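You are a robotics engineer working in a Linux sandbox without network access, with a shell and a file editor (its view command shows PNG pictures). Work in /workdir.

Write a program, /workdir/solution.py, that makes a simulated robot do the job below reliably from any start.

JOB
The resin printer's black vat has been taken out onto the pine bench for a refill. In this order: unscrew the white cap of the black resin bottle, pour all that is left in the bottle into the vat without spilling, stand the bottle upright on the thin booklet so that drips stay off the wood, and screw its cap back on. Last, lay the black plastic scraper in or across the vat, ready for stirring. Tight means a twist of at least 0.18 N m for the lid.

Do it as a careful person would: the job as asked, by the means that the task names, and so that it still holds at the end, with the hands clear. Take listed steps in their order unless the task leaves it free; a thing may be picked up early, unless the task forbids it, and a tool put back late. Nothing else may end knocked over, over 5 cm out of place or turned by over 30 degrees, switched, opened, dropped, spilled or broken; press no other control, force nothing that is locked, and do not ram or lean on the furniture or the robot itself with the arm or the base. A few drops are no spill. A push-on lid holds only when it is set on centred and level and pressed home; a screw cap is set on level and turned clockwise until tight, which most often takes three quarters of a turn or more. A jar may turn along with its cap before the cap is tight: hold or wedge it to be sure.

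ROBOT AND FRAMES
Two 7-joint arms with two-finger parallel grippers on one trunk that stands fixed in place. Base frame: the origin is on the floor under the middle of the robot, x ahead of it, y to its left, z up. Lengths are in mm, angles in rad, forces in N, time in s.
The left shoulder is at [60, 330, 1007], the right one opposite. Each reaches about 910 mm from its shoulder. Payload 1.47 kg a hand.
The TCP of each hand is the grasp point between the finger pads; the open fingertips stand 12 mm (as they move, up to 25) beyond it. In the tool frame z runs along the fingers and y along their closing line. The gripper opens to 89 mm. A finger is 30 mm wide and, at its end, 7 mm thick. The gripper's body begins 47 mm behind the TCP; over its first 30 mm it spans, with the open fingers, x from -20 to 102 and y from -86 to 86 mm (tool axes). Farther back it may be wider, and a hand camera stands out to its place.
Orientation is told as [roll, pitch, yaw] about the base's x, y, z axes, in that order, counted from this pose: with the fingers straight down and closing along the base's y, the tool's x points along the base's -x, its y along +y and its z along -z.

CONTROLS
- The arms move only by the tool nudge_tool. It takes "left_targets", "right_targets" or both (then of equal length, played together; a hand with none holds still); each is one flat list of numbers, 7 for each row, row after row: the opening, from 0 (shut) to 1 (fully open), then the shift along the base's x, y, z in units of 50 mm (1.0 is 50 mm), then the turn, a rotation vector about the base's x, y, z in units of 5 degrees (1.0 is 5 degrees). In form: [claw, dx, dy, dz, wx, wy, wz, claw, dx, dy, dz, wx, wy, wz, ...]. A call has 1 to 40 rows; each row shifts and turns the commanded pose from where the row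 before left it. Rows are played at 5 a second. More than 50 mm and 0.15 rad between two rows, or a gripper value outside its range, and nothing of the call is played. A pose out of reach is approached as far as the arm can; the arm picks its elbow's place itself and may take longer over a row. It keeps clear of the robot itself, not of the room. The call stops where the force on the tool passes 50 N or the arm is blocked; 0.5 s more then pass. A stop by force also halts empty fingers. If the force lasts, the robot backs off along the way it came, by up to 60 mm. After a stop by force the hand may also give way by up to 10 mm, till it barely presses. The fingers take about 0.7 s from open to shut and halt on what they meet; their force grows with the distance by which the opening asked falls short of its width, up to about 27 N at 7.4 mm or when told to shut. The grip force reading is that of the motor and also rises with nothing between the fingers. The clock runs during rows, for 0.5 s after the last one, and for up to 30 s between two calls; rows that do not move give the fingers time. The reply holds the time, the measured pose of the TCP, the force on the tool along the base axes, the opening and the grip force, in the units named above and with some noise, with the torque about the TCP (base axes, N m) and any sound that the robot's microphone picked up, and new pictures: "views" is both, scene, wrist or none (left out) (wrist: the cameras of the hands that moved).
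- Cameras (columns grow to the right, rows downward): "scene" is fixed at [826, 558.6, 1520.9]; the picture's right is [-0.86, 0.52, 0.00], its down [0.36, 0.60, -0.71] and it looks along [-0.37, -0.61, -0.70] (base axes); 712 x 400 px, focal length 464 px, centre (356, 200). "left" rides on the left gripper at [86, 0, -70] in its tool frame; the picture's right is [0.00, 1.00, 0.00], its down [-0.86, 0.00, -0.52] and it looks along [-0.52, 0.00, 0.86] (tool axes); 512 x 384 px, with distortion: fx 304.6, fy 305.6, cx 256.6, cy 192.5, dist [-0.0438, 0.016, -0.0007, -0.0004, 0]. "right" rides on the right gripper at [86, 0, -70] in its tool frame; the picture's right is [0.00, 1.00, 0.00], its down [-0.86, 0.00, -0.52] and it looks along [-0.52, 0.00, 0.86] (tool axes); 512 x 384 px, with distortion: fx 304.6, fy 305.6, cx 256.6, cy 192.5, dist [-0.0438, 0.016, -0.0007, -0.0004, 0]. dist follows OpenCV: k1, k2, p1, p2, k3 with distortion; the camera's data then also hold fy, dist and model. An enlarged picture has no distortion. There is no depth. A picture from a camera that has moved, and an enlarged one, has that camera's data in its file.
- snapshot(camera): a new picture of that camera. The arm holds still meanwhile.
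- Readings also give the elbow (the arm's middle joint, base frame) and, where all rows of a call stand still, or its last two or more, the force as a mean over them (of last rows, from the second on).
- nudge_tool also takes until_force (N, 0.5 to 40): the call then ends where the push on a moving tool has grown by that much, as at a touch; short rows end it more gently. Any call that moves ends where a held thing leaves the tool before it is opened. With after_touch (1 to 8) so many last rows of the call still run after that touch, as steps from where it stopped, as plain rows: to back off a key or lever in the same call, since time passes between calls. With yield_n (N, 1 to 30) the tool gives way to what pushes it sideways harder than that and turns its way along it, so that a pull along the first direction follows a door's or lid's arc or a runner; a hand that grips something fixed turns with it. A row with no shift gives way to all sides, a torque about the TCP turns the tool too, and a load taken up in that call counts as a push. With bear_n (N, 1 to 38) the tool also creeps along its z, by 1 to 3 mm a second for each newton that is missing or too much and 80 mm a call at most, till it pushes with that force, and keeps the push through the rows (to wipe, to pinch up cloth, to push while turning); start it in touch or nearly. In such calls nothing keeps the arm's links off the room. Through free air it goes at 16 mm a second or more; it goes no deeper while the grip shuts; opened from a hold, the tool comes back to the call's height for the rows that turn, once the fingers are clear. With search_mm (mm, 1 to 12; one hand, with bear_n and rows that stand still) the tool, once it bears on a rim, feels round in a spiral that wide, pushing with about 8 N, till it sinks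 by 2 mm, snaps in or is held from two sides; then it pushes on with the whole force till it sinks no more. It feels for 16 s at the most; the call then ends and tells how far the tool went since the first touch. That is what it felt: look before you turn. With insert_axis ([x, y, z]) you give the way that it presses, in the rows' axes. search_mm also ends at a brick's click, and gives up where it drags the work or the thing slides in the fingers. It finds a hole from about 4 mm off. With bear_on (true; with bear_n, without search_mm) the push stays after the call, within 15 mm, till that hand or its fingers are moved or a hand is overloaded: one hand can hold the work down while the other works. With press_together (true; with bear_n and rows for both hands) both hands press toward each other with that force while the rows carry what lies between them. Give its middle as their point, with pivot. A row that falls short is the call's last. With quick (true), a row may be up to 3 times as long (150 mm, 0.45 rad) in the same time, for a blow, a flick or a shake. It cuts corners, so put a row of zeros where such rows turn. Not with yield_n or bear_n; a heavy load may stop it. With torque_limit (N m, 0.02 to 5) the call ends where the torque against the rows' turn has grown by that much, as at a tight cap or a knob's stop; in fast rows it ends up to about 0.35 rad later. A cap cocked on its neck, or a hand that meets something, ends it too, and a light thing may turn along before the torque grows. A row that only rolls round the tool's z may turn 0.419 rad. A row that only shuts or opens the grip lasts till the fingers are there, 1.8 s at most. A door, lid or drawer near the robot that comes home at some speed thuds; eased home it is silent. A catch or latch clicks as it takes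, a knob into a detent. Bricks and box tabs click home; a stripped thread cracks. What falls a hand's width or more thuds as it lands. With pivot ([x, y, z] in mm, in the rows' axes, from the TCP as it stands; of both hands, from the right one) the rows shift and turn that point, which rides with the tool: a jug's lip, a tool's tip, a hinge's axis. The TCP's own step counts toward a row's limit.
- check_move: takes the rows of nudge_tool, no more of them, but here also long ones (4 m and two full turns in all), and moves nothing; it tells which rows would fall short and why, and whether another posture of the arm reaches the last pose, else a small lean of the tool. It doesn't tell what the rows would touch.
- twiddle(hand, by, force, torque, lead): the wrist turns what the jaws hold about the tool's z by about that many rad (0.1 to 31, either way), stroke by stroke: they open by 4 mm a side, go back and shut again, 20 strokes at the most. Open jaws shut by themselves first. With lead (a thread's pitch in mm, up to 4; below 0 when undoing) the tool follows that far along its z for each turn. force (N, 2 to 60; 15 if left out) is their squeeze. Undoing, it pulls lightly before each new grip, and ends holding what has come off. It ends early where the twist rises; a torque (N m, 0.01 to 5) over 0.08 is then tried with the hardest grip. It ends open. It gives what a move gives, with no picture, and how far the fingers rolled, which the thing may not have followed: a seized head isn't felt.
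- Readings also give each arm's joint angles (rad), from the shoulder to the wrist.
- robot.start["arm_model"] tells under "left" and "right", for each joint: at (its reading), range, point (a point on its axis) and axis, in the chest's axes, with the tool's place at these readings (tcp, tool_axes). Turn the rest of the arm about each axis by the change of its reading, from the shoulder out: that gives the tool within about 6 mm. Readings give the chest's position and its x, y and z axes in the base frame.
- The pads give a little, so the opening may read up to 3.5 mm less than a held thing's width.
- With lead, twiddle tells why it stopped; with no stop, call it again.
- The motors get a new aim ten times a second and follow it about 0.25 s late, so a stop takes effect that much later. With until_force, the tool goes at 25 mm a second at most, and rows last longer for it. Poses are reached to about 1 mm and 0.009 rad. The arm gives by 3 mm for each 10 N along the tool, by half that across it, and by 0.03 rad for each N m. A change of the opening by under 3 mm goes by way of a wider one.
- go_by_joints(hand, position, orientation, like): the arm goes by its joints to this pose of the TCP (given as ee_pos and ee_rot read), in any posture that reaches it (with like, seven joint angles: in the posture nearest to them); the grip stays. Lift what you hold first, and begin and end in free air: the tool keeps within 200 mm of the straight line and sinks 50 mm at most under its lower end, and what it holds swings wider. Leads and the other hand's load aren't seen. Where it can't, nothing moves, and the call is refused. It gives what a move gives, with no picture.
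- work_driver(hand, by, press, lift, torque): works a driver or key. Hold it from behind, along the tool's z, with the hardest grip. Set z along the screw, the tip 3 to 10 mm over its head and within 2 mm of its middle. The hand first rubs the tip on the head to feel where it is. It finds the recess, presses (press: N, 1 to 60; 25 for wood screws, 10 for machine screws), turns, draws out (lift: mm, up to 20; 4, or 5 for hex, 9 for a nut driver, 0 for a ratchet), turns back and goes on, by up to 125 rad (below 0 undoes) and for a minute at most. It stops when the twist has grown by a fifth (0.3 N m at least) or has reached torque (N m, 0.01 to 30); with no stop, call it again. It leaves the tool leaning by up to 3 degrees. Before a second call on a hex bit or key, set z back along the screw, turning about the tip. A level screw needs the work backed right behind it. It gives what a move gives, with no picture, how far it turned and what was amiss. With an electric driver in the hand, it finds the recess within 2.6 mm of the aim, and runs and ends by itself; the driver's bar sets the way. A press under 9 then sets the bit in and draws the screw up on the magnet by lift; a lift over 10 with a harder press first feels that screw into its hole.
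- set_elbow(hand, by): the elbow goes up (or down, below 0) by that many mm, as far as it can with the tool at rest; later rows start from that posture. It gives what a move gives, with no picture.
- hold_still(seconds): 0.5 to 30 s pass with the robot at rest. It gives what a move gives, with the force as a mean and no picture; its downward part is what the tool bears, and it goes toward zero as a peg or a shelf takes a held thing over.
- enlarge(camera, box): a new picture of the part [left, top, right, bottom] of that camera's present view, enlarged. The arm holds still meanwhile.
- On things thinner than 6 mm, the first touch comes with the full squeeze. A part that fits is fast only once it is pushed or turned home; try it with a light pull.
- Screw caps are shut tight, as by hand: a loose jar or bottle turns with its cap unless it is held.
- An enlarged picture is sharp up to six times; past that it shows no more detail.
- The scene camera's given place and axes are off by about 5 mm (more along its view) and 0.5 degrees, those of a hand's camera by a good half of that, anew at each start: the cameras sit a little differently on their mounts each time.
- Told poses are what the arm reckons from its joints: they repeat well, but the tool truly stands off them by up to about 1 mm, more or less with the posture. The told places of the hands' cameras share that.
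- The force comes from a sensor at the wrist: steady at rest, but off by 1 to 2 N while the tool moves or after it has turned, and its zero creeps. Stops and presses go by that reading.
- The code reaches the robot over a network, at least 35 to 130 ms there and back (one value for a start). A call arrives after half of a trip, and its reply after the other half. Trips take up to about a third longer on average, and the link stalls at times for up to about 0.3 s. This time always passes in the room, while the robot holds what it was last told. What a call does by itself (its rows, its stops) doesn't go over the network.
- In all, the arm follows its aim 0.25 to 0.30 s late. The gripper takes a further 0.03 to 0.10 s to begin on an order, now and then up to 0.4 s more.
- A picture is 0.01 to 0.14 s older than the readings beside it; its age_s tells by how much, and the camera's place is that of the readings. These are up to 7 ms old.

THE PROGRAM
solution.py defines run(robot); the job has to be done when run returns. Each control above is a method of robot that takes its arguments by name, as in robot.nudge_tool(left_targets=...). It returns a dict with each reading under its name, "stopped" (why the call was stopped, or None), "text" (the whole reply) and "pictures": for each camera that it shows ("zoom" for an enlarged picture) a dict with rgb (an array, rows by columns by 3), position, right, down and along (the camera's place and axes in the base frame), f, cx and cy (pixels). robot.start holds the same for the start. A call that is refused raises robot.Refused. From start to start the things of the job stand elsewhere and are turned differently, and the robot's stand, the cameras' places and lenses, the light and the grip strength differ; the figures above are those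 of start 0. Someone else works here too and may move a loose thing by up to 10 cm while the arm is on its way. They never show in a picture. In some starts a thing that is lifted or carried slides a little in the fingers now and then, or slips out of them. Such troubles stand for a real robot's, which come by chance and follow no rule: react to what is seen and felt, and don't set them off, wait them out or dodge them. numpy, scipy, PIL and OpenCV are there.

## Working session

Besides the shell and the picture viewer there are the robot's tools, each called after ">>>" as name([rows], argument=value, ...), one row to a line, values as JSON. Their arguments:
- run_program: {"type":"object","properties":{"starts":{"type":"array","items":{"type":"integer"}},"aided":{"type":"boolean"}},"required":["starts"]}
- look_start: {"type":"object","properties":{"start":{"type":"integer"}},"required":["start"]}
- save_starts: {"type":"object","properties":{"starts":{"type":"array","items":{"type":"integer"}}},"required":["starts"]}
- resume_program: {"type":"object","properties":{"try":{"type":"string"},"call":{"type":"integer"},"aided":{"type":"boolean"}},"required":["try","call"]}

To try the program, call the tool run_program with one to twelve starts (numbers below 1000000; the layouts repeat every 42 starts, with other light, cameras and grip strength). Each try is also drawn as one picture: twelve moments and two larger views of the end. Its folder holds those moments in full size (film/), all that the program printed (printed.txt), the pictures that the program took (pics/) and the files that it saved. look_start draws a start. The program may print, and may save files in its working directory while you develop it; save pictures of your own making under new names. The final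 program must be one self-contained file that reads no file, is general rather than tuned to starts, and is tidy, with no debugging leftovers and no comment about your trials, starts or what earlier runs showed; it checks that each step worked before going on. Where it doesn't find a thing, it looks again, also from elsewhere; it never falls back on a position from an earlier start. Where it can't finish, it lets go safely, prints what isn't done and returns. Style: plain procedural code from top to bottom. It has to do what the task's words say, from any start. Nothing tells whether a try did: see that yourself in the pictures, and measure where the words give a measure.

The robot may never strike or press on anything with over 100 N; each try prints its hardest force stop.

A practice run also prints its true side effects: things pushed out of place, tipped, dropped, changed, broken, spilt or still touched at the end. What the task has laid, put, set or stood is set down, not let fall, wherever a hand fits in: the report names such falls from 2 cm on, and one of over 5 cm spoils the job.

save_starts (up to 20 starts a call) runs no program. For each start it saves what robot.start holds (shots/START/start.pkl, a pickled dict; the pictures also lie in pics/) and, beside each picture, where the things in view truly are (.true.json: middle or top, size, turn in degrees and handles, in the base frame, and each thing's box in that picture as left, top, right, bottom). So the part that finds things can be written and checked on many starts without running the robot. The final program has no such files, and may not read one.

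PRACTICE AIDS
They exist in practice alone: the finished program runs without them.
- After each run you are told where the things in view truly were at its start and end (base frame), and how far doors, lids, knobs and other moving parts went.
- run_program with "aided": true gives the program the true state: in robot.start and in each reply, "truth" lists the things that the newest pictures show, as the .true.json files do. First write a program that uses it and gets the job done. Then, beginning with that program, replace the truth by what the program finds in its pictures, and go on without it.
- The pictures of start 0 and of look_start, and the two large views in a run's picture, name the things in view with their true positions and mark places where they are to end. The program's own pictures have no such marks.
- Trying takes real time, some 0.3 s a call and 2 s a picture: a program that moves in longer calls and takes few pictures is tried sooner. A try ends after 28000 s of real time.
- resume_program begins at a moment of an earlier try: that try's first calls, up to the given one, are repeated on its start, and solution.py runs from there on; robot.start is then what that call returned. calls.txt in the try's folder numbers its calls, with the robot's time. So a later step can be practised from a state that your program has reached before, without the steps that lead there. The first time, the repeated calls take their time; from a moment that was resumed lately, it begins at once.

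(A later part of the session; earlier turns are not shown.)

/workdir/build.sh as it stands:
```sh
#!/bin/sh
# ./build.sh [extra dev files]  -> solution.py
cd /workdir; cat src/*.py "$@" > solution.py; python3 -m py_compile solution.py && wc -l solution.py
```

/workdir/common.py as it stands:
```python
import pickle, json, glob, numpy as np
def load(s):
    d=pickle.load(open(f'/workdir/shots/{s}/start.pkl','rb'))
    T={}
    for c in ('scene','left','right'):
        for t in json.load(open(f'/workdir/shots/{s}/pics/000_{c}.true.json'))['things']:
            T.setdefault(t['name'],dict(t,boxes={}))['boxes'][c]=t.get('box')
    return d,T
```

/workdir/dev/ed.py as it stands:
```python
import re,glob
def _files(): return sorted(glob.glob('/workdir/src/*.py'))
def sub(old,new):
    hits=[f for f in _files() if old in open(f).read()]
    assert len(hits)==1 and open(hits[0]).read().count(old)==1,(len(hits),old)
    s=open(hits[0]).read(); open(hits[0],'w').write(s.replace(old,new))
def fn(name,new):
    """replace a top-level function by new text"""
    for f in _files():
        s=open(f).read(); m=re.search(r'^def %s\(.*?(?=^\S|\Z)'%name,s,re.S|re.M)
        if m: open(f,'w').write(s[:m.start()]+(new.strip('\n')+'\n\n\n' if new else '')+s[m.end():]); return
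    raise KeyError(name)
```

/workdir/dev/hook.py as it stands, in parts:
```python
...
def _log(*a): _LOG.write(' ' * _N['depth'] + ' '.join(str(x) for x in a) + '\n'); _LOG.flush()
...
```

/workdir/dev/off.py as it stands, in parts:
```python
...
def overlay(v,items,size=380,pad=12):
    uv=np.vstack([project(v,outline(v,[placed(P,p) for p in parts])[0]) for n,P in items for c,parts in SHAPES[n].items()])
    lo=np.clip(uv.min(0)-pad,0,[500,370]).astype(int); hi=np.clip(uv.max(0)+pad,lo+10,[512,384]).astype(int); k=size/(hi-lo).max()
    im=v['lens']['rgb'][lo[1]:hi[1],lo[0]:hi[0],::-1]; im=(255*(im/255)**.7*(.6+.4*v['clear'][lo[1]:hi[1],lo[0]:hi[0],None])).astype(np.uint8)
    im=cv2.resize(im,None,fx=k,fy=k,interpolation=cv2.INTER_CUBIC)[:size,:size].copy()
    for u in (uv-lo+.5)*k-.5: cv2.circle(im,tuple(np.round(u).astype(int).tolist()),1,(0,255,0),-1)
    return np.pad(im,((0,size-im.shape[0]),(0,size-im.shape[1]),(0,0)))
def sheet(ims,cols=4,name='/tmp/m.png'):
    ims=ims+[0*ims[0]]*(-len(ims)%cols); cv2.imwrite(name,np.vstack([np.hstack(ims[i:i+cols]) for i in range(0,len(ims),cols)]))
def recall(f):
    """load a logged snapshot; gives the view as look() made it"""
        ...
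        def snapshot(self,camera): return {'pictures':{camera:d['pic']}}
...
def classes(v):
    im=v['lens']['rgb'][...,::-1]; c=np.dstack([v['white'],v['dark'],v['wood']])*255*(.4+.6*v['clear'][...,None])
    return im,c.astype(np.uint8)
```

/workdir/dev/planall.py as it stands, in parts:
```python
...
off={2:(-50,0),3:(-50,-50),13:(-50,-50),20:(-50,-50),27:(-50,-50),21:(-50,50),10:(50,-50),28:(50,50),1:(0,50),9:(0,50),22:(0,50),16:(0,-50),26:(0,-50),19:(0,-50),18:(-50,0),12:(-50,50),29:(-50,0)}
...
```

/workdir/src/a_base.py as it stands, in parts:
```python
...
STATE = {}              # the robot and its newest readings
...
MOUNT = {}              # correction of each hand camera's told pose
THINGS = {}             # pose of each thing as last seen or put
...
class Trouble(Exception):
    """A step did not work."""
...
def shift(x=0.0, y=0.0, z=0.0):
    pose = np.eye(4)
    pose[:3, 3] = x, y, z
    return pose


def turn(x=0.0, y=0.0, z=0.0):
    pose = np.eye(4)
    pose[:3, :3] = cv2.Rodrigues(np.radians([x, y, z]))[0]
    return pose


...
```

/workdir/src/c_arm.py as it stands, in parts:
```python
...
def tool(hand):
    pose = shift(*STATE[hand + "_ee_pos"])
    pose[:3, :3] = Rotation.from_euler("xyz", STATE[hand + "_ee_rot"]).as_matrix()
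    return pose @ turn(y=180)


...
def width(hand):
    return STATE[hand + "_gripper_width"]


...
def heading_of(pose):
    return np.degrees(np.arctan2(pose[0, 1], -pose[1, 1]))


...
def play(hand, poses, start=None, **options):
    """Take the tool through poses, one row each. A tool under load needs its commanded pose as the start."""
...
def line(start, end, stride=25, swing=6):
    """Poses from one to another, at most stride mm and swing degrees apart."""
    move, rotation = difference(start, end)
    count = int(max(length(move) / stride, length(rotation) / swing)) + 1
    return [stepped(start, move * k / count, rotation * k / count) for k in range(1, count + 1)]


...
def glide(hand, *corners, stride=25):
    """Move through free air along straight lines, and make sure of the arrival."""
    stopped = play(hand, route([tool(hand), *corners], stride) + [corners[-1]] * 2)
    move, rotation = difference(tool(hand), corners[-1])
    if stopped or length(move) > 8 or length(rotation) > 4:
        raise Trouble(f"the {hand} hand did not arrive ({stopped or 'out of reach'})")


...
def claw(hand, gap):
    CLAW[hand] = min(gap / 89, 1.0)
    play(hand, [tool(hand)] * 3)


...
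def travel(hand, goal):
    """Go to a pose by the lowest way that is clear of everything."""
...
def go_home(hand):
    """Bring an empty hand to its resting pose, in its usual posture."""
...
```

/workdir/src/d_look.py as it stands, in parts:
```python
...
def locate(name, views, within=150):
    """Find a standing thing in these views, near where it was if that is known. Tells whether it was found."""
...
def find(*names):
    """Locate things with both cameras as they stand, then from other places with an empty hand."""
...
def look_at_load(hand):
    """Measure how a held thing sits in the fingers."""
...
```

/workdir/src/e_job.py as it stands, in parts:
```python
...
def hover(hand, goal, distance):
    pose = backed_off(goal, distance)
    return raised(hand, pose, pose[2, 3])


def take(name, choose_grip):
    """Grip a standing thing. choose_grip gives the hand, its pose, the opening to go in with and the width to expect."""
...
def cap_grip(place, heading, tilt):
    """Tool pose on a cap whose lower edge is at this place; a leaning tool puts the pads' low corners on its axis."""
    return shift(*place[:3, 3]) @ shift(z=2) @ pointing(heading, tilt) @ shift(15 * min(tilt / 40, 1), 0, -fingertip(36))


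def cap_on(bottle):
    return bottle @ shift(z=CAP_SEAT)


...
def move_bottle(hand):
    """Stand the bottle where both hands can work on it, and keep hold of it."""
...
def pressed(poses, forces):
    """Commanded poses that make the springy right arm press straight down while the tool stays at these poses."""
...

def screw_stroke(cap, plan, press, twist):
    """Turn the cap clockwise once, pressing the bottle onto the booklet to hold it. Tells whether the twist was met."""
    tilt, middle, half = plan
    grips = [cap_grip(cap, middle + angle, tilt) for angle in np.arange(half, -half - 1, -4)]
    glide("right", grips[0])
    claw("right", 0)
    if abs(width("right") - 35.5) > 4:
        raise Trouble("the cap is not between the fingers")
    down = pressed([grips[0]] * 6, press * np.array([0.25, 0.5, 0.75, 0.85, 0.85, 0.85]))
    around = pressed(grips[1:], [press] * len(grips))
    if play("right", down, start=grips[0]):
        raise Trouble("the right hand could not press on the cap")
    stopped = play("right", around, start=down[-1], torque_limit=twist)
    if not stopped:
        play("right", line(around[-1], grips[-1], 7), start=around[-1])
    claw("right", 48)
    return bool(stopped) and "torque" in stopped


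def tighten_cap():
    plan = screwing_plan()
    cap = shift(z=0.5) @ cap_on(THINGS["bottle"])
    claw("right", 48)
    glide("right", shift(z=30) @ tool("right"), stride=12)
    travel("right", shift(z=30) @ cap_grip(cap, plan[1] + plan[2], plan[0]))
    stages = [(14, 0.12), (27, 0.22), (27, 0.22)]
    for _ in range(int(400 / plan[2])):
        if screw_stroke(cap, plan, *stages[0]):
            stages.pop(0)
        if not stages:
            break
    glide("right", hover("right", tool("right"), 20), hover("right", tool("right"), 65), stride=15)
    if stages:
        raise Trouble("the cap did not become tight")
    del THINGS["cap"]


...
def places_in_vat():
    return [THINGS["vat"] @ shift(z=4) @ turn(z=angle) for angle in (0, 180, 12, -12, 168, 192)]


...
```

```bash
cd /workdir
./lg 011 38 999 | grep -v 'search\|< fit\|> travel\|> look_at\|> still\|> locate' | sed 's/stopped in row \([0-9]*\) ([a-z]* hand): the \([a-z]*\).*/STOP \1 \2/; s/ nudg//' | cut -c1-100 | awk '!/^ ?\[/ || /STOP|hold|w3[456]\./' | head -150
```

```text
 < True bottle <754,174,780 h-8 t0> ERR [-0.3 0.5 0. ]
 < bottle <754,174,779 h-8 t1> ERR [-0.2 0.6 -0.8] [-89.4 1.1 14.1]
 < take right 
 < work_place <698,226,780 h0 t0> 
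 < bottle <753,174,795 h-8 t1> ERR [-0.5 0.4 -0.3] [-89.2 0.7 14.1]
 < bottle <697,226,796 h-3 t0> ERR [-0.9 0.8 -0.7] truetilt 1 [-89.2 0.1 13.9]
 > set_down right <698,227,870 h55 t81>
 [48] t76 r <698,227,870 h55 t81> F[-0.2,0.2,0.5] w69.1 STOP 12 force
 < set_down True 
 < bottle <698,227,780 h-3 t0> ERR [-0.7 0.8 -0.3] truetilt 1 [-89. -0. 14.2]
 [55] t87 l <699,225,950 h15 t0> F[0.37,-0.57,0.22] w35.5 
 [56] t91 l <698,226,951 h95 t1> F[-0.1,-2.8,-1.7] w35.5 
 [59] t97 l <698,226,951 h15 t0> F[-0.1,-1.66,0.18] w35.5 
 [60] t101 l <699,226,952 h95 t0> F[-1.6,-3.0,0.1] w35.5 
 [63] t107 l <699,225,953 h15 t0> F[0.24,-0.54,0.04] w35.3 
 [64] t111 l <699,226,953 h95 t0> F[-0.6,-2.7,2.4] w35.3 
 [67] t118 l <699,226,952 h15 t0> F[-0.28,-0.4,0.19] w35.3 
 [68] t121 l <698,226,954 h95 t0> F[0.0,-1.1,-0.2] w35.3 
 [69] t124 l <698,227,966 h95 t0> F[-0.1,0.1,-0.2] w35.3 
 [70] t126 l <699,227,980 h95 t0> F[-0.24,-0.02,-0.07] w35.3 
> park_cap
 [71] t128 l <678,327,1000 h95 t0> F[-0.01,0.18,-0.19] w35.3 
 < bottle <643,-40,822 h-6 t1> ERR [-0.7 1.4 -1.3] truetilt 2 [-92.2 -0.8 15.2]
 [75] t139 l <687,226,821 h50 t0> F[0.04,0.01,-0.14] w35.3 
 < cap <686,225,795 h50 t0> ERR [ 0. -1. -2.1] truetilt 1 [-1.6 -0.2 25.8]
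 > set_down left <686,226,806 h50 t0>
 [77] t141 l <686,227,821 h50 t0> F[-0.13,0.16,-0.03] w35.3 
 [78] t143 l <686,226,805 h50 t0> F[0.1,0.2,0.3] w35.3 STOP 10 force
 < set_down True 
> pour
 ## MOVED lid [686.0,226.0,805.0] [685.0,226.0,788.0] 0
 < True vat <620,53,780 h91 t0> ERR [-0.2 3.5 0. ] 0.6
 < bottle <610,63,825 h-6 t1> ERR [ 0.1 1.5 -1.1] truetilt 1 [-91.7 0.2 16.4]
 < True vat <619,53,780 h90 t0> ERR [-0.9 3.4 0. ] -0.2
 < bottle <526,139,851 h-6 t45> ERR [-0.7 0.8 -1.2] truetilt 44 [-92.4 -0.6 15.2]
 [91] t168 hold r <571,108,899 h19 t79> F[-0.24,-0.28,-1.27] w68.9 
 < load 1.27 
 < bottle <505,169,872 h142 t73> ERR [-1.7 -0.3 0. ] truetilt 73 [-92.9 -1.1 12.9]
 [94] t175 hold r <575,111,899 h-63 t80> F[-0.16,-0.28,-1.22] w68.9 
 < load 1.22 
 < bottle <512,180,905 h130 t87> ERR [-0.8 1.3 -0.5] truetilt 93 [-92. -0.7 15.3]
 [97] t181 hold r <584,108,898 h-100 t79> F[-0.25,-0.15,-0.98] w68.9 
 < load 0.98 
 < bottle <528,178,926 h122 t73> ERR [-0.2 0.9 -0.4] truetilt 106 [-92.2 -1.4 14.8]
 [100] t188 hold r <599,102,890 h-115 t80> F[-0.22,-0.03,-0.76] w68.9 
 < load 0.76 
 < bottle <559,165,946 h115 t54> ERR [-0.3 0.9 0.5] truetilt 125 [-92. -1.9 15.6]
 [103] t196 hold r <619,89,912 h-122 t79> F[-0.13,0.06,-0.68] w68.9 
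 < load 0.68 
 [104] t199 hold r <619,89,912 h-122 t79> F[-0.19,0.05,-0.65] w68.9 
 < load 0.65 
 [105] t203 hold r <619,89,912 h-122 t79> F[-0.29,-0.01,-0.62] w68.9 
 < load 0.62 
 [106] t206 hold r <619,89,912 h-122 t79> F[-0.23,-0.07,-0.65] w68.9 
 < load 0.65 
 [107] t210 hold r <619,89,912 h-122 t79> F[-0.32,-0.15,-0.68] w68.9 
 < load 0.68 
> stand_on_booklet
 > find booklet
 < True booklet <735,-208,780 h99 t0> ERR [3. 1.6 0. ] 0.6
 < bottle <610,61,825 h-6 t1> ERR [ 0.2 1.4 -1.4] truetilt 1 [-92.3 -0. 16.5]
 < bottle <735,-208,800 h-34 t0> ERR [ 0.5 1.3 -1.6] truetilt 1 [-92.3 -0.5 16.3]
 < True booklet <735,-208,780 h98 t0> ERR [2.9 2.1 0. ] 0.5
 > set_down right <736,-207,878 h24 t79>
 [117] t230 r <736,-207,877 h24 t79> F[0.0,0.1,0.4] w68.9 STOP 12 force
 < set_down True 
 ## MOVED resin bottle [734.0,-209.0,881.0] [735.0,-209.0,863.0] 0
 < True bottle <736,-208,784 h-0 t0> ERR [0.7 1.1 0. ]
 < True booklet <732,-209,780 h99 t0> ERR [0.4 1. 0. ] 0.6
> seat_cap
 > find bottle cap
 < True bottle <736,-208,784 h-1 t0> ERR [1. 1.4 0. ]
 < True cap <687,226,780 h-2 t0> ERR [1.6 0.5 0. ]
 > take cap _
 < True cap <685,227,780 h-2 t0> ERR [-0.5 0.7 0. ]
 < True cap <685,227,780 h-3 t0> ERR [-0.1 0.6 0. ]
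 < True cap <685,226,780 h-4 t0> ERR [-0.3 0.4 0. ]
 [133] t254 r <682,225,809 h41 t40> F[-0.06,-0.04,0.01] w35.3 
 < cap <685,226,779 h-4 t0> ERR [-0.3 0.4 -1. ] [-17. 0.6 25.1]
 < take right 
 [135] t256 r <680,223,825 h41 t40> F[-0.16,0.01,-0.22] w35.3 
 [136] t265 r <614,-216,1000 h12 t40> F[-0.3,0.8,0.1] w35.3 
 [137] t267 r <683,-218,999 h11 t40> F[0.06,0.06,-0.16] w35.3 
 < cap <686,-218,969 h-34 t0> ERR [ 0.5 0.1 -1.4] [-17.2 0.3 25.7]
 < True bottle <736,-208,784 h-4 t0> ERR [0.6 0.9 0. ]
 [140] t269 r <732,-208,983 h10 t40> F[0.0,0.05,-0.11] w35.3 
 > set_down right <732,-209,962 h10 t40> 4
 [141] t270 r <732,-208,984 h10 t40> F[-0.2,-0.02,-0.2] w35.3 
 [142] t274 r <732,-208,962 h10 t40> F[0.0,0.1,0.6] w35.3 STOP 15 force
 < set_down True 
> tighten_cap
 < screwing_plan (0,10.24,36) 
 > screw_stroke <736,-208,930 h-4 t0> (0,10.24,36) 14 0.12
 [148] t284 r <737,-208,956 h46 t0> F[-0.28,0.08,0.02] w35.3 
 [149] t286 r <737,-208,956 h46 t0> F[-0.06,0.88,10.53] w35.3 
 [150] t290 r <736,-209,955 h-26 t0> F[-0.2,-0.6,11.2] w35.3 
 [151] t291 r <737,-208,955 h-26 t0> F[-0.2,-0.1,-0.1] w35.3 
 < screw_stroke False 
 > screw_stroke <736,-208,930 h-4 t0> (0,10.24,36) 14 0.12
 [154] t298 r <735,-208,955 h46 t0> F[0.07,-0.08,-0.05] w35.3 
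 [155] t300 r <735,-208,954 h46 t0> F[0.2,-0.48,10.41] w35.3 
 [156] t304 r <735,-207,954 h-26 t0> F[-0.2,1.4,11.5] w35.3 
 [157] t306 r <736,-208,956 h-26 t0> F[0.0,0.0,0.0] w35.3 
 < screw_stroke False 
 > screw_stroke <736,-208,930 h-4 t0> (0,10.24,36) 14 0.12
 [160] t313 r <735,-208,954 h46 t0> F[0.06,-0.01,0.05] w35.5 
 [161] t315 r <735,-208,954 h46 t0> F[1.43,-0.28,10.69] w35.5 
 [162] t320 r <735,-208,953 h-26 t1> F[-0.3,-0.2,12.0] w35.5 
 [163] t321 r <735,-208,954 h-26 t0> F[0.0,0.0,-0.2] w35.5 
 < screw_stroke False 
 > screw_stroke <736,-208,930 h-4 t0> (0,10.24,36) 14 0.12
 [166] t327 r <737,-208,955 h46 t0> F[0.15,-0.05,-0.01] w35.5 
 [167] t329 r <736,-208,954 h46 t0> F[1.17,0.34,10.54] w35.5 
 [168] t335 r <735,-209,954 h-20 t1> F[-0.5,-0.1,1.5] w35.5 STOP 18 torque
 < screw_stroke True 
 > screw_stroke <736,-208,930 h-4 t0> (0,10.24,36) 27 0.22
 [171] t341 r <736,-208,955 h47 t0> F[-0.16,-0.01,-0.04] w35.3 
 [172] t343 r <735,-207,954 h46 t1> F[-0.92,1.37,19.81] w35.3 
 [173] t349 r <733,-207,954 h-25 t1> F[-0.9,0.3,23.0] w35.3 
 [174] t350 r <736,-207,955 h-26 t0> F[0.1,-0.2,-0.1] w35.3 
 < screw_stroke False 
 > screw_stroke <736,-208,930 h-4 t0> (0,10.24,36) 27 0.22
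 [177] t357 r <736,-208,955 h46 t0> F[-0.02,0.09,0.22] w35.3 
 [178] t358 r <735,-208,954 h46 t0> F[-0.99,0.82,20.47] w35.3 
 [179] t365 r <734,-209,954 h-26 t0> F[0.4,0.4,23.9] w35.3 
 [180] t366 r <736,-209,955 h-26 t0> F[0.0,-0.1,0.0] w35.3 
 < screw_stroke False 
 > screw_stroke <736,-208,930 h-4 t0> (0,10.24,36) 27 0.22
 [183] t373 r <736,-208,955 h46 t0> F[0.11,-0.01,0.11] w35.5 
 [184] t375 r <736,-208,955 h46 t0> F[2.2,-0.77,21.34] w35.5 
 [185] t377 r <735,-209,955 h35 t1> F[-0.2,-0.2,2.3] w35.3 STOP 4 torque
 < screw_stroke True 
 > screw_stroke <736,-208,930 h-4 t0> (0,10.24,36) 27 0.22
 [188] t381 r <736,-208,955 h46 t0> F[-0.02,0.09,0.17] w35.3 
 [189] t383 r <736,-208,954 h46 t0> F[1.1,0.12,21.0] w35.3 
 [190] t384 r <736,-208,955 h38 t0> F[-0.4,0.1,1.2] w35.3 STOP 3 torque
 < screw_stroke True 
> scraper_into_vat
 > find bottle vat scraper
 < True bottle <734,-209,784 h-2 t0> ERR [0.1 1.2 0. ]
 < True vat <619,53,780 h90 t0> ERR [-0.9 3.2 0. ] 0.2
 < True scraper <801,-71,780 h-140 t0> ERR [2. 2.7 0. ] -0.0
 > make_scraper_handy _
 < scraper_plan ((right,<775,-93,809 h40 t15>,42,23,<619,53,784 h-90 t0>),True) 
 > take scraper _
 < scraper_plan ((right,<775,-93,809 h40 t15>,42,23,<619,53,784 h-90 t0>),True) 
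 < True scraper <799,-73,780 h-140 t0> ERR [0.1 0.9 0. ] 0.1
 < True scraper <799,-73,780 h-140 t0> ERR [0.1 0.9 0. ] 0.1
 < True scraper <799,-73,780 h-140 t0> ERR [0.2 1. 0. ] 0.1
 < scraper <799,-73,779 h-140 t2> ERR [-0.7 0.9 -0.7] 0.2 [26. 0.1 37.8]
```

View /workdir/runs/011_start5/film.png

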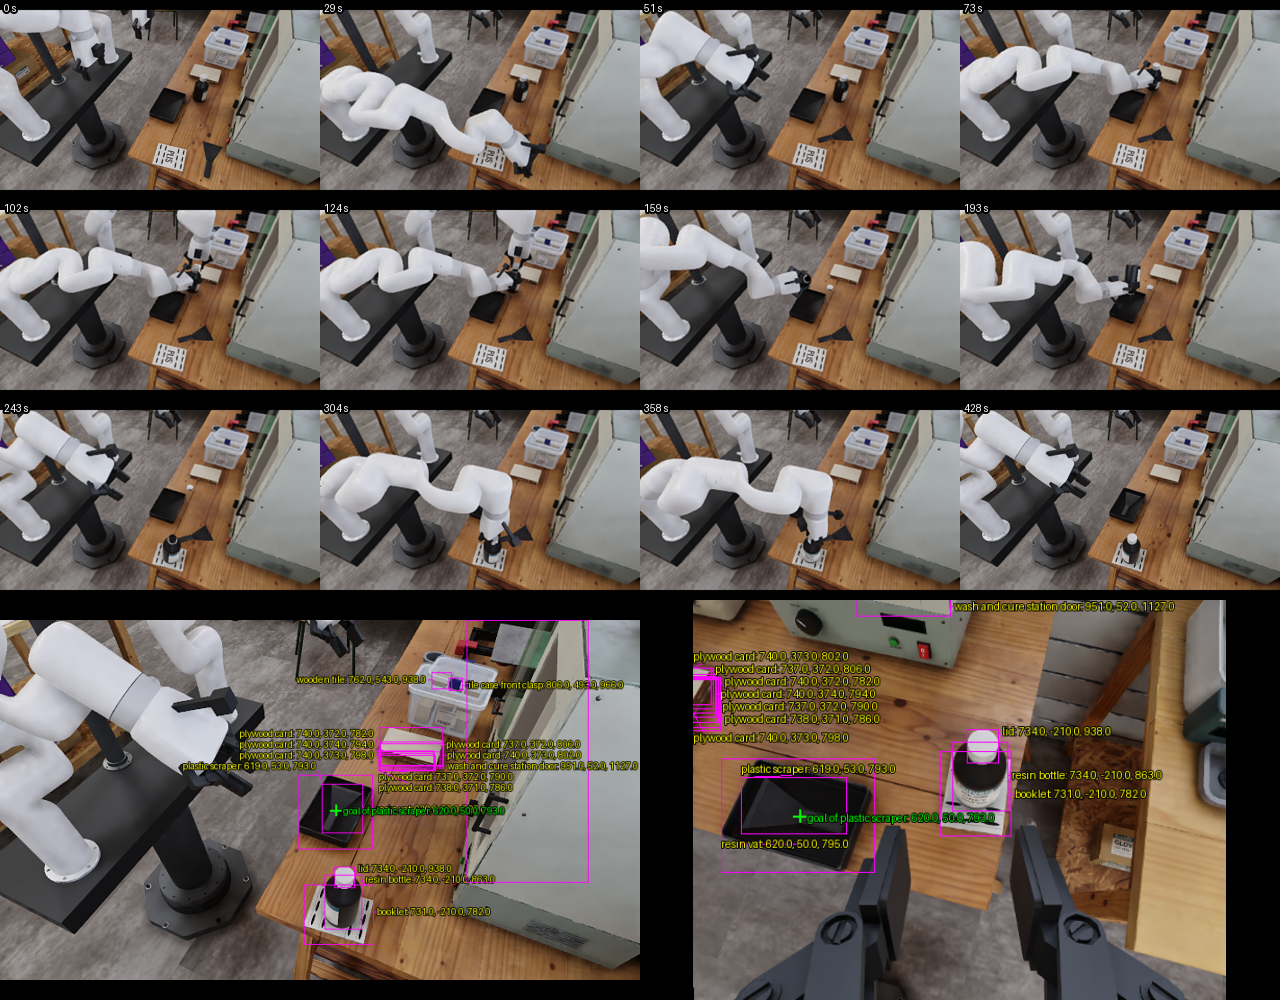

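```bash
cd /workdir && grep -E "^ *\[(149|150|167|168|17[12389]|18[4589]|190|20[5-9]|21[0-9])\]" runs/011_start5/log.txt | sed 's/ q\[[^]]*\]//; s/  */ /g' | grep -v snap | cut -c1-120; grep "#" runs/008_start23/printed.txt | cut -c8-150; grep -h "#" runs/006_start23/printed.txt | sed -n 4,5p;  tail -18 runs/009_start23/printed.txt | cut -c1-150 | head -12
```

```text
 [149] t286 nudg r <737,-208,956 h46 t0> F[-0.06, 0.88, 10.53] T[-0.07, -0.17, 0.01] w35.3 
 [150] t290 nudg r <736,-209,955 h-26 t0> F[-0.2, -0.6, 11.2] T[-0.15, -0.05, 0.01] w35.3 
 [167] t329 nudg r <736,-208,954 h46 t0> F[1.17, 0.34, 10.54] T[0.08, -0.02, 0.0] w35.5 
 [168] t335 nudg r <735,-209,954 h-20 t1> F[-0.5, -0.1, 1.5] T[-0.05, -0.05, 0.0] w35.5 stopped in row 18 (right hand): 
 [171] t341 nudg r <736,-208,955 h47 t0> F[-0.16, -0.01, -0.04] T[-0.01, -0.02, 0.0] w35.3 
 [172] t343 nudg r <735,-207,954 h46 t1> F[-0.92, 1.37, 19.81] T[-0.09, -0.14, 0.01] w35.3 
 [173] t349 nudg r <733,-207,954 h-25 t1> F[-0.9, 0.3, 23.0] T[0.11, 0.08, 0.13] w35.3 
 [178] t358 nudg r <735,-208,954 h46 t0> F[-0.99, 0.82, 20.47] T[0.27, 0.01, 0.03] w35.3 
 [179] t365 nudg r <734,-209,954 h-26 t0> F[0.4, 0.4, 23.9] T[-0.03, -0.05, 0.11] w35.3 
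 [184] t375 nudg r <736,-208,955 h46 t0> F[2.2, -0.77, 21.34] T[0.14, -0.04, -0.01] w35.5 
 [185] t377 nudg r <735,-209,955 h35 t1> F[-0.2, -0.2, 2.3] T[0.05, 0.01, 0.01] w35.3 stopped in row 4 (right hand): the
 [188] t381 nudg r <736,-208,955 h46 t0> F[-0.02, 0.09, 0.17] T[0.0, -0.02, 0.0] w35.3 
 [189] t383 nudg r <736,-208,954 h46 t0> F[1.1, 0.12, 21.0] T[0.0, -0.2, 0.0] w35.3 
 [190] t384 nudg r <736,-208,955 h38 t0> F[-0.4, 0.1, 1.2] T[0.01, -0.02, 0.0] w35.3 stopped in row 3 (right hand): the 
 [206] t407 nudg r <772,-96,827 h40 t15> F[0.06, -0.17, -0.4] T[0.04, 0.01, 0.01] w24.0 
 [208] t412 nudg r <618,18,860 h90 t14> F[0.31, 0.21, -0.4] T[-0.02, 0.05, 0.0] w24.0 
 [212] t413 nudg r <618,20,860 h90 t14> F[0.45, 0.14, -0.41] T[0.0, 0.07, 0.01] w24.0 
 [213] t419 nudg r <618,20,816 h90 t14> F[-0.1, 0.6, 0.8] T[0.04, -0.03, 0.02] w24.0 stopped in row 25 (right hand): the
 [214] t420 nudg r <618,20,815 h90 t14> F[-0.02, 0.06, 0.28] T[-0.04, -0.01, 0.0] w42.0 
 [215] t422 nudg r <618,15,880 h90 t14> F[-0.09, 0.0, 0.22] T[-0.01, 0.03, 0.01] w42.0 
 [216] t426 nudg r <560,-230,1161 h15 t49> F[-0.26, -0.3, 0.27] T[0.03, 0.01, 0.03] w42.0 
[217] t428 go_b r <560,-230,1160 h15 t49> F[0.3, -0.1, 0.2] T[0.01, 0.05, 0.02] w42.0 
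 bottle [866.0, -215.0, 863.0] -176.0 0 | ooklet [865.0, -215.0, 782.0] 121.0 0 | lid [866.0, -215.0, 940.0] 15.0 0
 bottle [865.0, -214.0, 863.0] -179.0 0 | ooklet [866.0, -215.0, 782.0] 121.0 0 | lid [865.0, -215.0, 939.0] -42.0 0
 bottle [865.0, -215.0, 863.0] 178.0 0 | ooklet [866.0, -215.0, 782.0] 121.0 0 | lid [865.0, -215.0, 938.0] -98.0 0
 bottle [864.0, -214.0, 863.0] 171.0 0 | ooklet [867.0, -215.0, 782.0] 121.0 0 | lid [864.0, -215.0, 938.0] -155.0 1
 bottle [867.0, -212.0, 863.0] 152.0 1 | ooklet [867.0, -215.0, 782.0] 121.0 0 | lid [866.0, -214.0, 938.0] 150.0 2
 bottle [873.0, -217.0, 863.0] 105.0 1 | ooklet [867.0, -215.0, 782.0] 120.0 0 | lid [872.0, -216.0, 937.0] 95.0 1
 bottle [870.0, -216.0, 863.0] 53.0 0 | ooklet [867.0, -215.0, 782.0] 120.0 0 | lid [870.0, -216.0, 937.0] 38.0 0
 bottle [869.0, -215.0, 862.0] -3.0 0 | ooklet [867.0, -215.0, 782.0] 119.0 0 | lid [869.0, -215.0, 937.0] -17.0 0
      # resin bottle [865.0, -215.0, 863.0] -174.0 0
      # lid [865.0, -215.0, 940.0] 71.0 0
t403.6 l [ 621.    50.2 1001.9] F [0.0, 0.0, 0.5] T [0.03, -0.01, -0.02] w 35.7 
      > stops so far: 1
t404.6 l [ 620.8   50.3 1001.8] e [-0.2  0.3  0.3] [ 0.1  0.2 -0.8] F [-0.5, 0.1, -0.2] T [0.04, -0.06, -0.26] w 35.7 
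      # bottle [620.0, 51.0, 910.0] -169.0 0 | lid [620.0, 50.0, 984.0] 178.0 0
t405.6 l [ 620.7   50.4 1001.8] e [-0.3  0.4  0.3] [ 0.1  0.2 -0.4] F [-0.3, -0.3, -0.1] T [0.07, 0.0, -0.22] w 35.7 
      # bottle [620.0, 51.0, 910.0] -169.0 0 | lid [620.0, 50.0, 984.0] 180.0 0
t406.6 l [ 620.8   50.1 1001.8] e [-0.2  0.1  0.3] [ 0.2  0.2 -0.4] F [-0.7, 0.5, 0.0] T [0.03, -0.07, -0.22] w 35.7 
      # bottle [620.0, 50.0, 910.0] -169.0 0 | lid [620.0, 50.0, 984.0] -178.0 0
t407.6 l [ 620.9   50.3 1002. ] e [-0.1  0.3  0.5] [ 0.2  0.1 -0.5] F [-1.0, 0.4, 0.1] T [0.03, 0.06, -0.16] w 35.7 
      # bottle [620.0, 50.0, 910.0] -169.0 0 | lid [620.0, 50.0, 984.0] -174.0 0
t408.6 l [ 621.1   50.5 1001.9] e [0.1 0.5 0.4] [ 0.   0.2 -0.2] F [-0.2, -0.6, 0.4] T [0.08, -0.06, -0.09] w 35.7 
      # bottle [620.0, 50.0, 910.0] -169.0 0 | lid [620.0, 50.0, 984.0] -169.0 0
```

```bash
cd /workdir && python3 - <<'E'
exec(open('/workdir/dev/ed.py').read())
fn('screw_stroke','''
def screw_stroke(cap, plan, press, twist):
    """Turn the cap clockwise once, pressing the bottle onto the booklet to hold it. Tells whether the twist was met."""
    tilt, middle, half = plan
    grips = [cap_grip(cap, middle + angle, tilt) for angle in np.arange(half, -half - 1, -4)]
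    glide("right", grips[0])
    unloaded = STATE["right_mean force"][2]
    claw("right", 0)
    if abs(width("right") - 35.5) > 4:
        raise Trouble("the cap is not between the fingers")
    light = pressed([grips[0]] * 6, [4, 8, 12, 12, 12, 12])
    stopped = play("right", light, start=grips[0])
    press *= 12 / np.clip(STATE["right_mean force"][2] - unloaded, 8, 14)
    around = pressed(grips, [press] * len(grips))
    if stopped or play("right", line(light[-1], around[0], 8), start=light[-1]):
        raise Trouble("the right hand could not press on the cap")
    stopped = play("right", around[1:], start=around[0], torque_limit=twist)
    if not stopped:
        play("right", line(around[-1], grips[-1], 8), start=around[-1])
    claw("right", 48)
    return bool(stopped) and "torque" in stopped
''')
sub('[(14, 0.12), (27, 0.22), (27, 0.22)]','[(16, 0.12), (34, 0.26), (34, 0.26)]')
sub('shift(z=4) @ turn(z=angle) for','shift(z=7) @ turn(z=angle) for')
E
cat > dev/measure.py <<'E'

_stroke = screw_stroke
def screw_stroke(*a):
    r = _stroke(*a); t = {x['name']: x for x in STATE['robot'].snapshot(camera='right').get('truth') or []}; _N['calls'] += 1
    if 'lid' in t: _log('YAW', t['resin bottle']['yaw'], (t['lid']['yaw'] - t['resin bottle']['yaw']) % 360, t['lid']['centre'], t['lid']['tilt'], t.get('booklet', {}).get('yaw'))
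    return r
def measure():
    go_home('right'); find('bottle'); take('bottle', right_grip_on_body); move_bottle('right'); look_at_load('right')
    cap, middle = cap_on(THINGS["bottle"]), heading_of(tool("right")); claw('left', 54)
    travel("left", hover("left", cap_grip(cap, middle - 40, 0), 45)); glide("left", cap_grip(cap, middle - 40, 0)); t0 = STATE['left_torque'][2]; claw('left', 0); out = []
    for a in (2, 4, 6, 8, 12, 16, 20, 25):
        play('left', line(tool('left'), cap_grip(cap, middle - 40 + a, 0), swing=1.5)); out.append(round(t0 - STATE['left_torque'][2], 2))
    print('UNDO', out); _log('UNDO', out)
def scraper_into_vat(): measure()
def finish(): pass
E
./build.sh dev/hook.py dev/measure.py
```

```text
1362 solution.py
```

>>> run_program(starts=[23,7], aided=true)

```text
start 23: the program ran to its end; ended at 390 s after 216 calls; force stops 0; side effects: resin bottle/cap is still touched; picture: runs/012_start23/film.png
truly, at the start (base frame, mm): resin bottle middle [764.0, 184.0, 859.0], turned -147.0 degrees; resin vat middle [620.0, 50.0, 795.0], turned 90.0 degrees; booklet middle [865.0, -215.0, 782.0], turned 121.0 degrees; plastic scraper middle [842.0, -20.0, 786.0], turned -120.0 degrees
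truly, at the end (base frame, mm): resin bottle middle [863.0, -213.0, 863.0], turned 175.0 degrees; resin vat middle [620.0, 50.0, 795.0], turned 90.0 degrees; booklet middle [863.0, -216.0, 782.0], turned 121.0 degrees; plastic scraper middle [842.0, -20.0, 786.0], turned -120.0 degrees; lid middle [863.0, -214.0, 938.0], turned -162.0 degrees; wash and cure station power switch middle [945.0, -60.0, 826.0], turned to -7.0 degrees (shut -7.0, open 7.0); wash and cure station start button middle [947.0, -5.0, 832.0], slid to -0.0 (shut 0.0, open 3.0); wash and cure station door middle [951.0, 52.0, 1127.0], turned to 0.0 degrees (shut 0.0, open 110.0); wash tub middle [1092.0, 55.0, 1105.0], turned -90.0 degrees; wash and cure station mode dial middle [939.0, 150.0, 844.0], turned to -0.0 degrees (shut 0.0, open 70.0); tile case front clasp middle [806.0, 493.0, 966.0], turned to -0.0 degrees (shut 0.0, open 60.0); plywood card middle [737.0, 372.0, 806.0], turned 1.0 degrees; plywood card middle [740.0, 373.0, 802.0], turned 1.0 degrees; plywood card middle [740.0, 373.0, 798.0], turned -1.0 degrees; plywood card middle [740.0, 374.0, 794.0], turned 0.0 degrees; wooden tile middle [762.0, 543.0, 938.0], turned -8.0 degrees
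truly, parts that move: tile case front clasp turns from 0 (shut) to 60 (open) degrees: -0 at the start, -0 to -0 on the way, -0 at the end; wash and cure station door turns from 0 (shut) to 110 (open) degrees: 0 at the start, 0 to 0 on the way, 0 at the end; wash and cure station mode dial turns from 0 (shut) to 70 (open) degrees: -0 at the start, -0 to -0 on the way, -0 at the end; wash and cure station start button slides from 0 (shut) to 3 (open) mm: -0 at the start, -0 to -0 on the way, -0 at the end; wash and cure station power switch turns from -7 (shut) to 7 (open) degrees: -7 at the start, -7 to -7 on the way, -7 at the end; resin printer print button slides from 0 (shut) to 3 (open) mm: -0 at the start, -0 to -0 on the way, -0 at the end
tighten_cap: the right hand could not press on the cap
tighten_cap: the right hand could not press on the cap
tighten_cap: the right hand could not press on the cap
not done: tighten_cap
calls 216 time 389.5

start 7: the program ran to its end; ended at 350 s after 183 calls; force stops 0; side effects: resin bottle/cap is still touched; picture: runs/012_start7/film.png
truly, at the start (base frame, mm): resin bottle middle [597.0, 228.0, 859.0], turned 17.0 degrees; resin vat middle [620.0, 50.0, 795.0], turned 90.0 degrees; booklet middle [637.0, -177.0, 782.0], turned 64.0 degrees; plastic scraper middle [832.0, -141.0, 786.0], turned 139.0 degrees
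truly, at the end (base frame, mm): resin bottle middle [624.0, -191.0, 863.0], turned -52.0 degrees; resin vat middle [620.0, 50.0, 795.0], turned 90.0 degrees; booklet middle [634.0, -175.0, 782.0], turned 63.0 degrees; plastic scraper middle [832.0, -141.0, 786.0], turned 139.0 degrees; lid middle [625.0, -192.0, 938.0], turned -35.0 degrees; wash and cure station power switch middle [945.0, -60.0, 826.0], turned to -7.0 degrees (shut -7.0, open 7.0); wash and cure station start button middle [947.0, -5.0, 832.0], slid to -0.0 (shut 0.0, open 3.0); plywood card middle [737.0, 372.0, 806.0], turned 1.0 degrees; wash and cure station door middle [951.0, 52.0, 1127.0], turned to 0.0 degrees (shut 0.0, open 110.0); plywood card middle [740.0, 373.0, 802.0], turned 1.0 degrees; plywood card middle [740.0, 373.0, 798.0], turned -1.0 degrees; plywood card middle [737.0, 372.0, 790.0], turned -1.0 degrees; plywood card middle [738.0, 371.0, 786.0], turned 0.0 degrees
truly, parts that move: wash and cure station door turns from 0 (shut) to 110 (open) degrees: 0 at the start, 0 to 0 on the way, 0 at the end; wash and cure station mode dial turns from 0 (shut) to 70 (open) degrees: -0 at the start, -0 to -0 on the way, -0 at the end; wash and cure station start button slides from 0 (shut) to 3 (open) mm: -0 at the start, -0 to -0 on the way, -0 at the end; wash and cure station power switch turns from -7 (shut) to 7 (open) degrees: -7 at the start, -7 to -7 on the way, -7 at the end; resin printer print button slides from 0 (shut) to 3 (open) mm: -0 at the start, -0 to -0 on the way, -0 at the end; tile case front clasp turns from 0 (shut) to 60 (open) degrees: -0 at the start, -0 to -0 on the way, -0 at the end
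tighten_cap: the cap is not between the fingers
tighten_cap: the cap is not between the fingers
tighten_cap: the cap is not between the fingers
not done: tighten_cap
calls 183 time 349.7
```

```bash
cd /workdir && cat > lg <<'E'
#!/bin/sh
# ./lg RUN_startS from to  : compact log (T=1 keeps torques, A=1 keeps everything)
[ -z "$T" ] && TT='s/ T\[[^]]*\]//'
[ -z "$A" ] && SK='plywood\| snap \|< search\|< fit\|> travel\|> look_at\|> still\|> locate' || SK='plywood'
sed -e "$TT" -e 's/ q\[[^]]*\]//; s/ truetilt 0//; s/  */ /g; s/, /,/g; s/stopped in row \([0-9]*\) ([a-z]* hand): the \([a-z]* [a-z]* [a-z]*\).*/STOP \1 \2/; s/ nudg//; s/\] t[0-9]* /] /' /workdir/runs/$1*/log.txt | awk -v a="$2" -v b="$3" '{ if (match($0,/^ ?\[[0-9]+\]/)) {s=$0; sub(/^ ?\[/,"",s); n=s+0} if (n>=a && n<=b) print }' | grep -v "$SK" | cut -c1-130
E
./lg 012_start23 140 216 | grep -v "w48\|> screw_s\|< screw_s" | awk '/YAW|STOP|!!|plan/ || /,[1-9][0-9]\.[0-9]*\]/' ; echo; T=1 ./lg 012_start7 112 175 | awk '/YAW|STOP|!!|plan/ || /,[1-9][0-9]\.[0-9]*\] T/'
```

```text
 [144] r <863,-212,960 h36 t40> F[0.39,0.5,11.85] w35.1 
 [145] r <863,-212,960 h37 t40> F[1.1,0.0,16.0] w35.1 
 [146] r <862,-208,959 h-19 t40> F[1.1,0.3,16.0] w35.1 
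 YAW 180.0 218.0 [866.0,-210.0,940.0] 0 121.0
 [152] r <863,-213,960 h36 t40> F[0.46,0.55,12.08] w35.1 
 [153] r <863,-213,960 h37 t40> F[1.2,0.8,15.2] w35.1 
 [154] r <862,-208,959 h-19 t40> F[0.1,0.1,15.7] w35.1 
 YAW 178.0 164.0 [865.0,-211.0,939.0] 0 121.0
 [160] r <863,-212,960 h36 t40> F[0.2,0.21,11.97] w35.1 
 [161] r <863,-213,959 h36 t41> F[0.8,0.3,15.9] w35.1 
 [162] r <863,-209,958 h-19 t40> F[-0.4,-0.5,16.9] w35.1 
 YAW 176.0 110.0 [865.0,-211.0,939.0] 0 121.0
 [168] r <864,-212,959 h37 t40> F[0.76,0.54,12.02] w35.1 
 [169] r <864,-212,959 h37 t40> F[0.7,0.3,16.3] w35.1 
 [170] r <863,-209,958 h-19 t40> F[0.1,-1.2,16.9] w35.1 
 YAW 174.0 56.0 [864.0,-211.0,938.0] 0 121.0
 [176] r <863,-212,958 h36 t40> F[0.19,0.21,11.97] w35.7 
 [177] r <863,-212,958 h36 t40> F[0.1,0.5,16.0] w35.7 
 [178] r <863,-210,958 h7 t40> F[-0.4,0.0,1.8] w35.7 STOP 9 torque grew by
 YAW 175.0 26.0 [864.0,-211.0,938.0] 0 121.0
 [183] r <864,-212,959 h36 t40> F[0.24,0.64,12.24] w35.7 
 [184] r <864,-213,959 h37 t40> F[-0.8,0.5,2.1] w35.7 STOP 4 arm was blocked
 !! screw_stroke Trouble('the right hand could not press on the cap')
 < screwing_plan (40,8.47,28) 
 [192] r <864,-212,959 h36 t40> F[0.52,0.36,11.99] w35.1 
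 [193] r <863,-212,959 h36 t40> F[1.0,0.7,16.0] w35.1 
 [194] r <864,-213,959 h35 t40> F[-0.2,-0.8,1.5] w35.1 STOP 2 torque grew by
 YAW 177.0 23.0 [864.0,-212.0,938.0] 0 121.0
 [199] r <864,-212,959 h37 t40> F[1.18,0.65,11.67] w35.1 
 [200] r <864,-213,959 h37 t40> F[-0.6,0.1,2.3] w35.1 STOP 4 arm was blocked
 !! screw_stroke Trouble('the right hand could not press on the cap')
 < screwing_plan (40,8.47,28) 
 [208] r <864,-212,959 h36 t40> F[0.53,0.36,12.06] w35.1 
 [209] r <863,-212,959 h36 t40> F[1.3,0.1,15.7] w35.1 
 [210] r <864,-212,959 h34 t40> F[0.3,-0.2,1.3] w35.1 STOP 3 torque grew by
 YAW 175.0 23.0 [863.0,-213.0,938.0] 0 121.0
 [215] r <864,-213,959 h36 t40> F[0.39,0.53,12.34] w35.1 
 [216] r <864,-213,959 h36 t40> F[-0.6,0.0,2.1] w35.1 STOP 4 arm was blocked
 !! screw_stroke Trouble('the right hand could not press on the cap')

 [124] r <638,-174,962 h15 t40> F[0.2,0.4,1.5] T[0.03,0.05,0.0] w35.2 STOP 13 force on the
 < screwing_plan (0,15.05,36) 
 [132] r <640,-176,955 h51 t1> F[3.6,0.4,15.7] T[0.08,0.13,0.0] w36.0 
 [133] r <640,-173,953 h-21 t1> F[1.2,2.8,14.9] T[0.26,-0.18,0.07] w35.2 
 YAW -20.0 196.0 [647.0,-176.0,940.0] 0 63.0
 [140] r <640,-176,955 h51 t0> F[2.4,-0.4,15.8] T[0.1,-0.09,-0.02] w35.5 
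 [141] r <640,-175,954 h-21 t1> F[2.2,0.7,14.7] T[0.25,-0.23,0.03] w35.2 
 YAW -27.0 130.0 [642.0,-182.0,940.0] 3 63.0
 [148] r <638,-175,955 h51 t0> F[0.8,-0.5,17.5] T[-0.23,-0.01,0.02] w36.5 
 [149] r <638,-175,955 h-21 t1> F[0.8,-1.9,16.6] T[0.02,0.19,0.03] w36.5 
 YAW -36.0 69.0 [635.0,-179.0,940.0] 5 63.0
 [156] r <640,-176,954 h51 t0> F[1.9,-1.3,16.5] T[-0.05,0.06,0.03] w36.0 
 [157] r <640,-178,954 h-21 t1> F[0.3,-3.0,15.6] T[-0.33,0.3,0.07] w36.5 
 YAW -52.0 19.0 [627.0,-176.0,939.0] 5 63.0
 [164] r <640,-174,954 h51 t1> F[2.3,0.1,15.9] T[-0.19,0.09,0.03] w32.3 
 [165] r <640,-176,954 h40 t1> F[0.1,-0.2,0.7] T[0.0,0.02,0.01] w32.0 STOP 4 torque grew by
 YAW -52.0 17.0 [623.0,-191.0,938.0] 0 63.0
 !! screw_stroke Trouble('the cap is not between the fingers')
 < screwing_plan (0,15.05,36) 
```

```bash
cd /workdir && T=1 ./lg 012_start7 118 137; ./lg 012_start23 128 136 | grep "<.*ERR"; python3 - <<'E'
exec(open('/workdir/dev/off.py').read())
ims=[]
for f in sorted(glob.glob('/workdir/runs/012_start7/c*.pkl'))[-1:]+sorted(glob.glob('/workdir/runs/012_start23/c*.pkl'))[-1:]:
    v=recall(f); print(f,[(k,t['centre'],t['yaw'],t['tilt']) for k,t in STATE['true'].items() if k in('lid','resin bottle')],MOUNT['right'][:3,3],STATE['right_grip_force'])
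    locate('bottle',[v]); ims.append(overlay(v,[('open bottle',THINGS['bottle']),('cap',THINGS['cap'])]))
sheet(ims,2)
E
```

```text
 [118] r <599,236,825 h47 t40> F[0.0,0.12,-0.03] T[0.0,0.03,0.01] w35.2 
 [119] r <590,-188,999 h15 t40> F[0.2,-0.67,-0.59] T[0.06,-0.02,0.04] w35.2 
 < cap <592,-188,969 h-31 t0> ERR [ 0.5 0.4 -1.1] truetilt 4 [-17.9 -0.3 24.1]
 < True bottle <640,-174,784 h-4 t0> ERR [ 1.1 -0.1 0. ]
 [122] r <638,-175,983 h15 t40> F[0.43,-0.49,-0.6] T[0.09,-0.04,0.06] w35.2 
 > set_down right <638,-175,961 h15 t40> 4
 [123] r <638,-175,983 h15 t40> F[0.3,-0.54,-0.69] T[0.08,-0.03,0.06] w35.2 
 [124] r <638,-174,962 h15 t40> F[0.2,0.4,1.5] T[0.03,0.05,0.0] w35.2 STOP 13 force on the
 < set_down True 
 [125] r <638,-174,963 h15 t40> F[-0.03,0.13,0.51] T[-0.01,0.05,0.0] w48.0 
> tighten_cap
 < screwing_plan (0,15.05,36) 
 [126] r <638,-174,962 h15 t40> F[0.03,0.06,0.33] T[-0.02,0.02,-0.01] w48.0 
 [127] r <638,-175,993 h15 t40> F[-0.03,-0.15,0.17] T[0.0,0.01,0.01] w48.0 
 [128] r <640,-174,985 h51 t0> F[1.46,0.21,0.08] T[-0.11,0.23,0.01] w48.0 
 > screw_stroke <640,-174,930 h-4 t0> (0,15.05,36) 16 0.12
 [129] r <640,-174,955 h51 t0> F[1.71,0.6,-0.03] T[-0.13,0.26,0.0] w48.0 
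 [130] r <640,-174,955 h51 t0> F[1.79,0.58,0.12] T[-0.13,0.25,0.0] w36.0 
 [131] r <640,-175,955 h51 t0> F[2.81,0.32,8.52] T[-0.04,0.18,-0.01] w36.0 
 [132] r <640,-176,955 h51 t1> F[3.6,0.4,15.7] T[0.08,0.13,0.0] w36.0 
 [133] r <640,-173,953 h-21 t1> F[1.2,2.8,14.9] T[0.26,-0.18,0.07] w35.2 
 [134] r <640,-175,954 h-21 t0> F[0.1,0.1,-0.5] T[-0.01,0.03,0.01] w35.2 
 [135] r <640,-174,954 h-21 t0> F[0.25,0.07,-0.75] T[0.02,0.04,0.01] w48.3 
 < screw_stroke False 
 YAW -20.0 196.0 [647.0,-176.0,940.0] 0 63.0
 > screw_stroke <640,-174,930 h-4 t0> (0,15.05,36) 16 0.12
 [137] r <640,-174,955 h51 t0> F[0.24,0.24,-0.1] T[-0.02,0.01,0.0] w48.3 
 < cap <698,216,780 h2 t0> ERR [ 0.2 1.2 -0.2] [-17.7 -0. 25.1]
 < cap <820,-216,969 h-30 t0> ERR [ 0.9 0.7 -0.6] [-17.3 -0.2 25.6]
 < True bottle <867,-210,784 h-1 t0> ERR [0.8 1.4 0. ]
/workdir/runs/012_start7/c121.pkl [('resin bottle', [639.0, -174.0, 863.0], -16.0, 0), ('lid', [591.0, -188.0, 978.0], -113.0, 4)] [ 0.4  -0.19  0.61] 28.1
/workdir/runs/012_start23/c134.pkl [('resin bottle', [866.0, -211.0, 863.0], -179.0, 0), ('lid', [819.0, -217.0, 978.0], 94.0, 0)] [-1.96  3.23  1.69] 27.9
```

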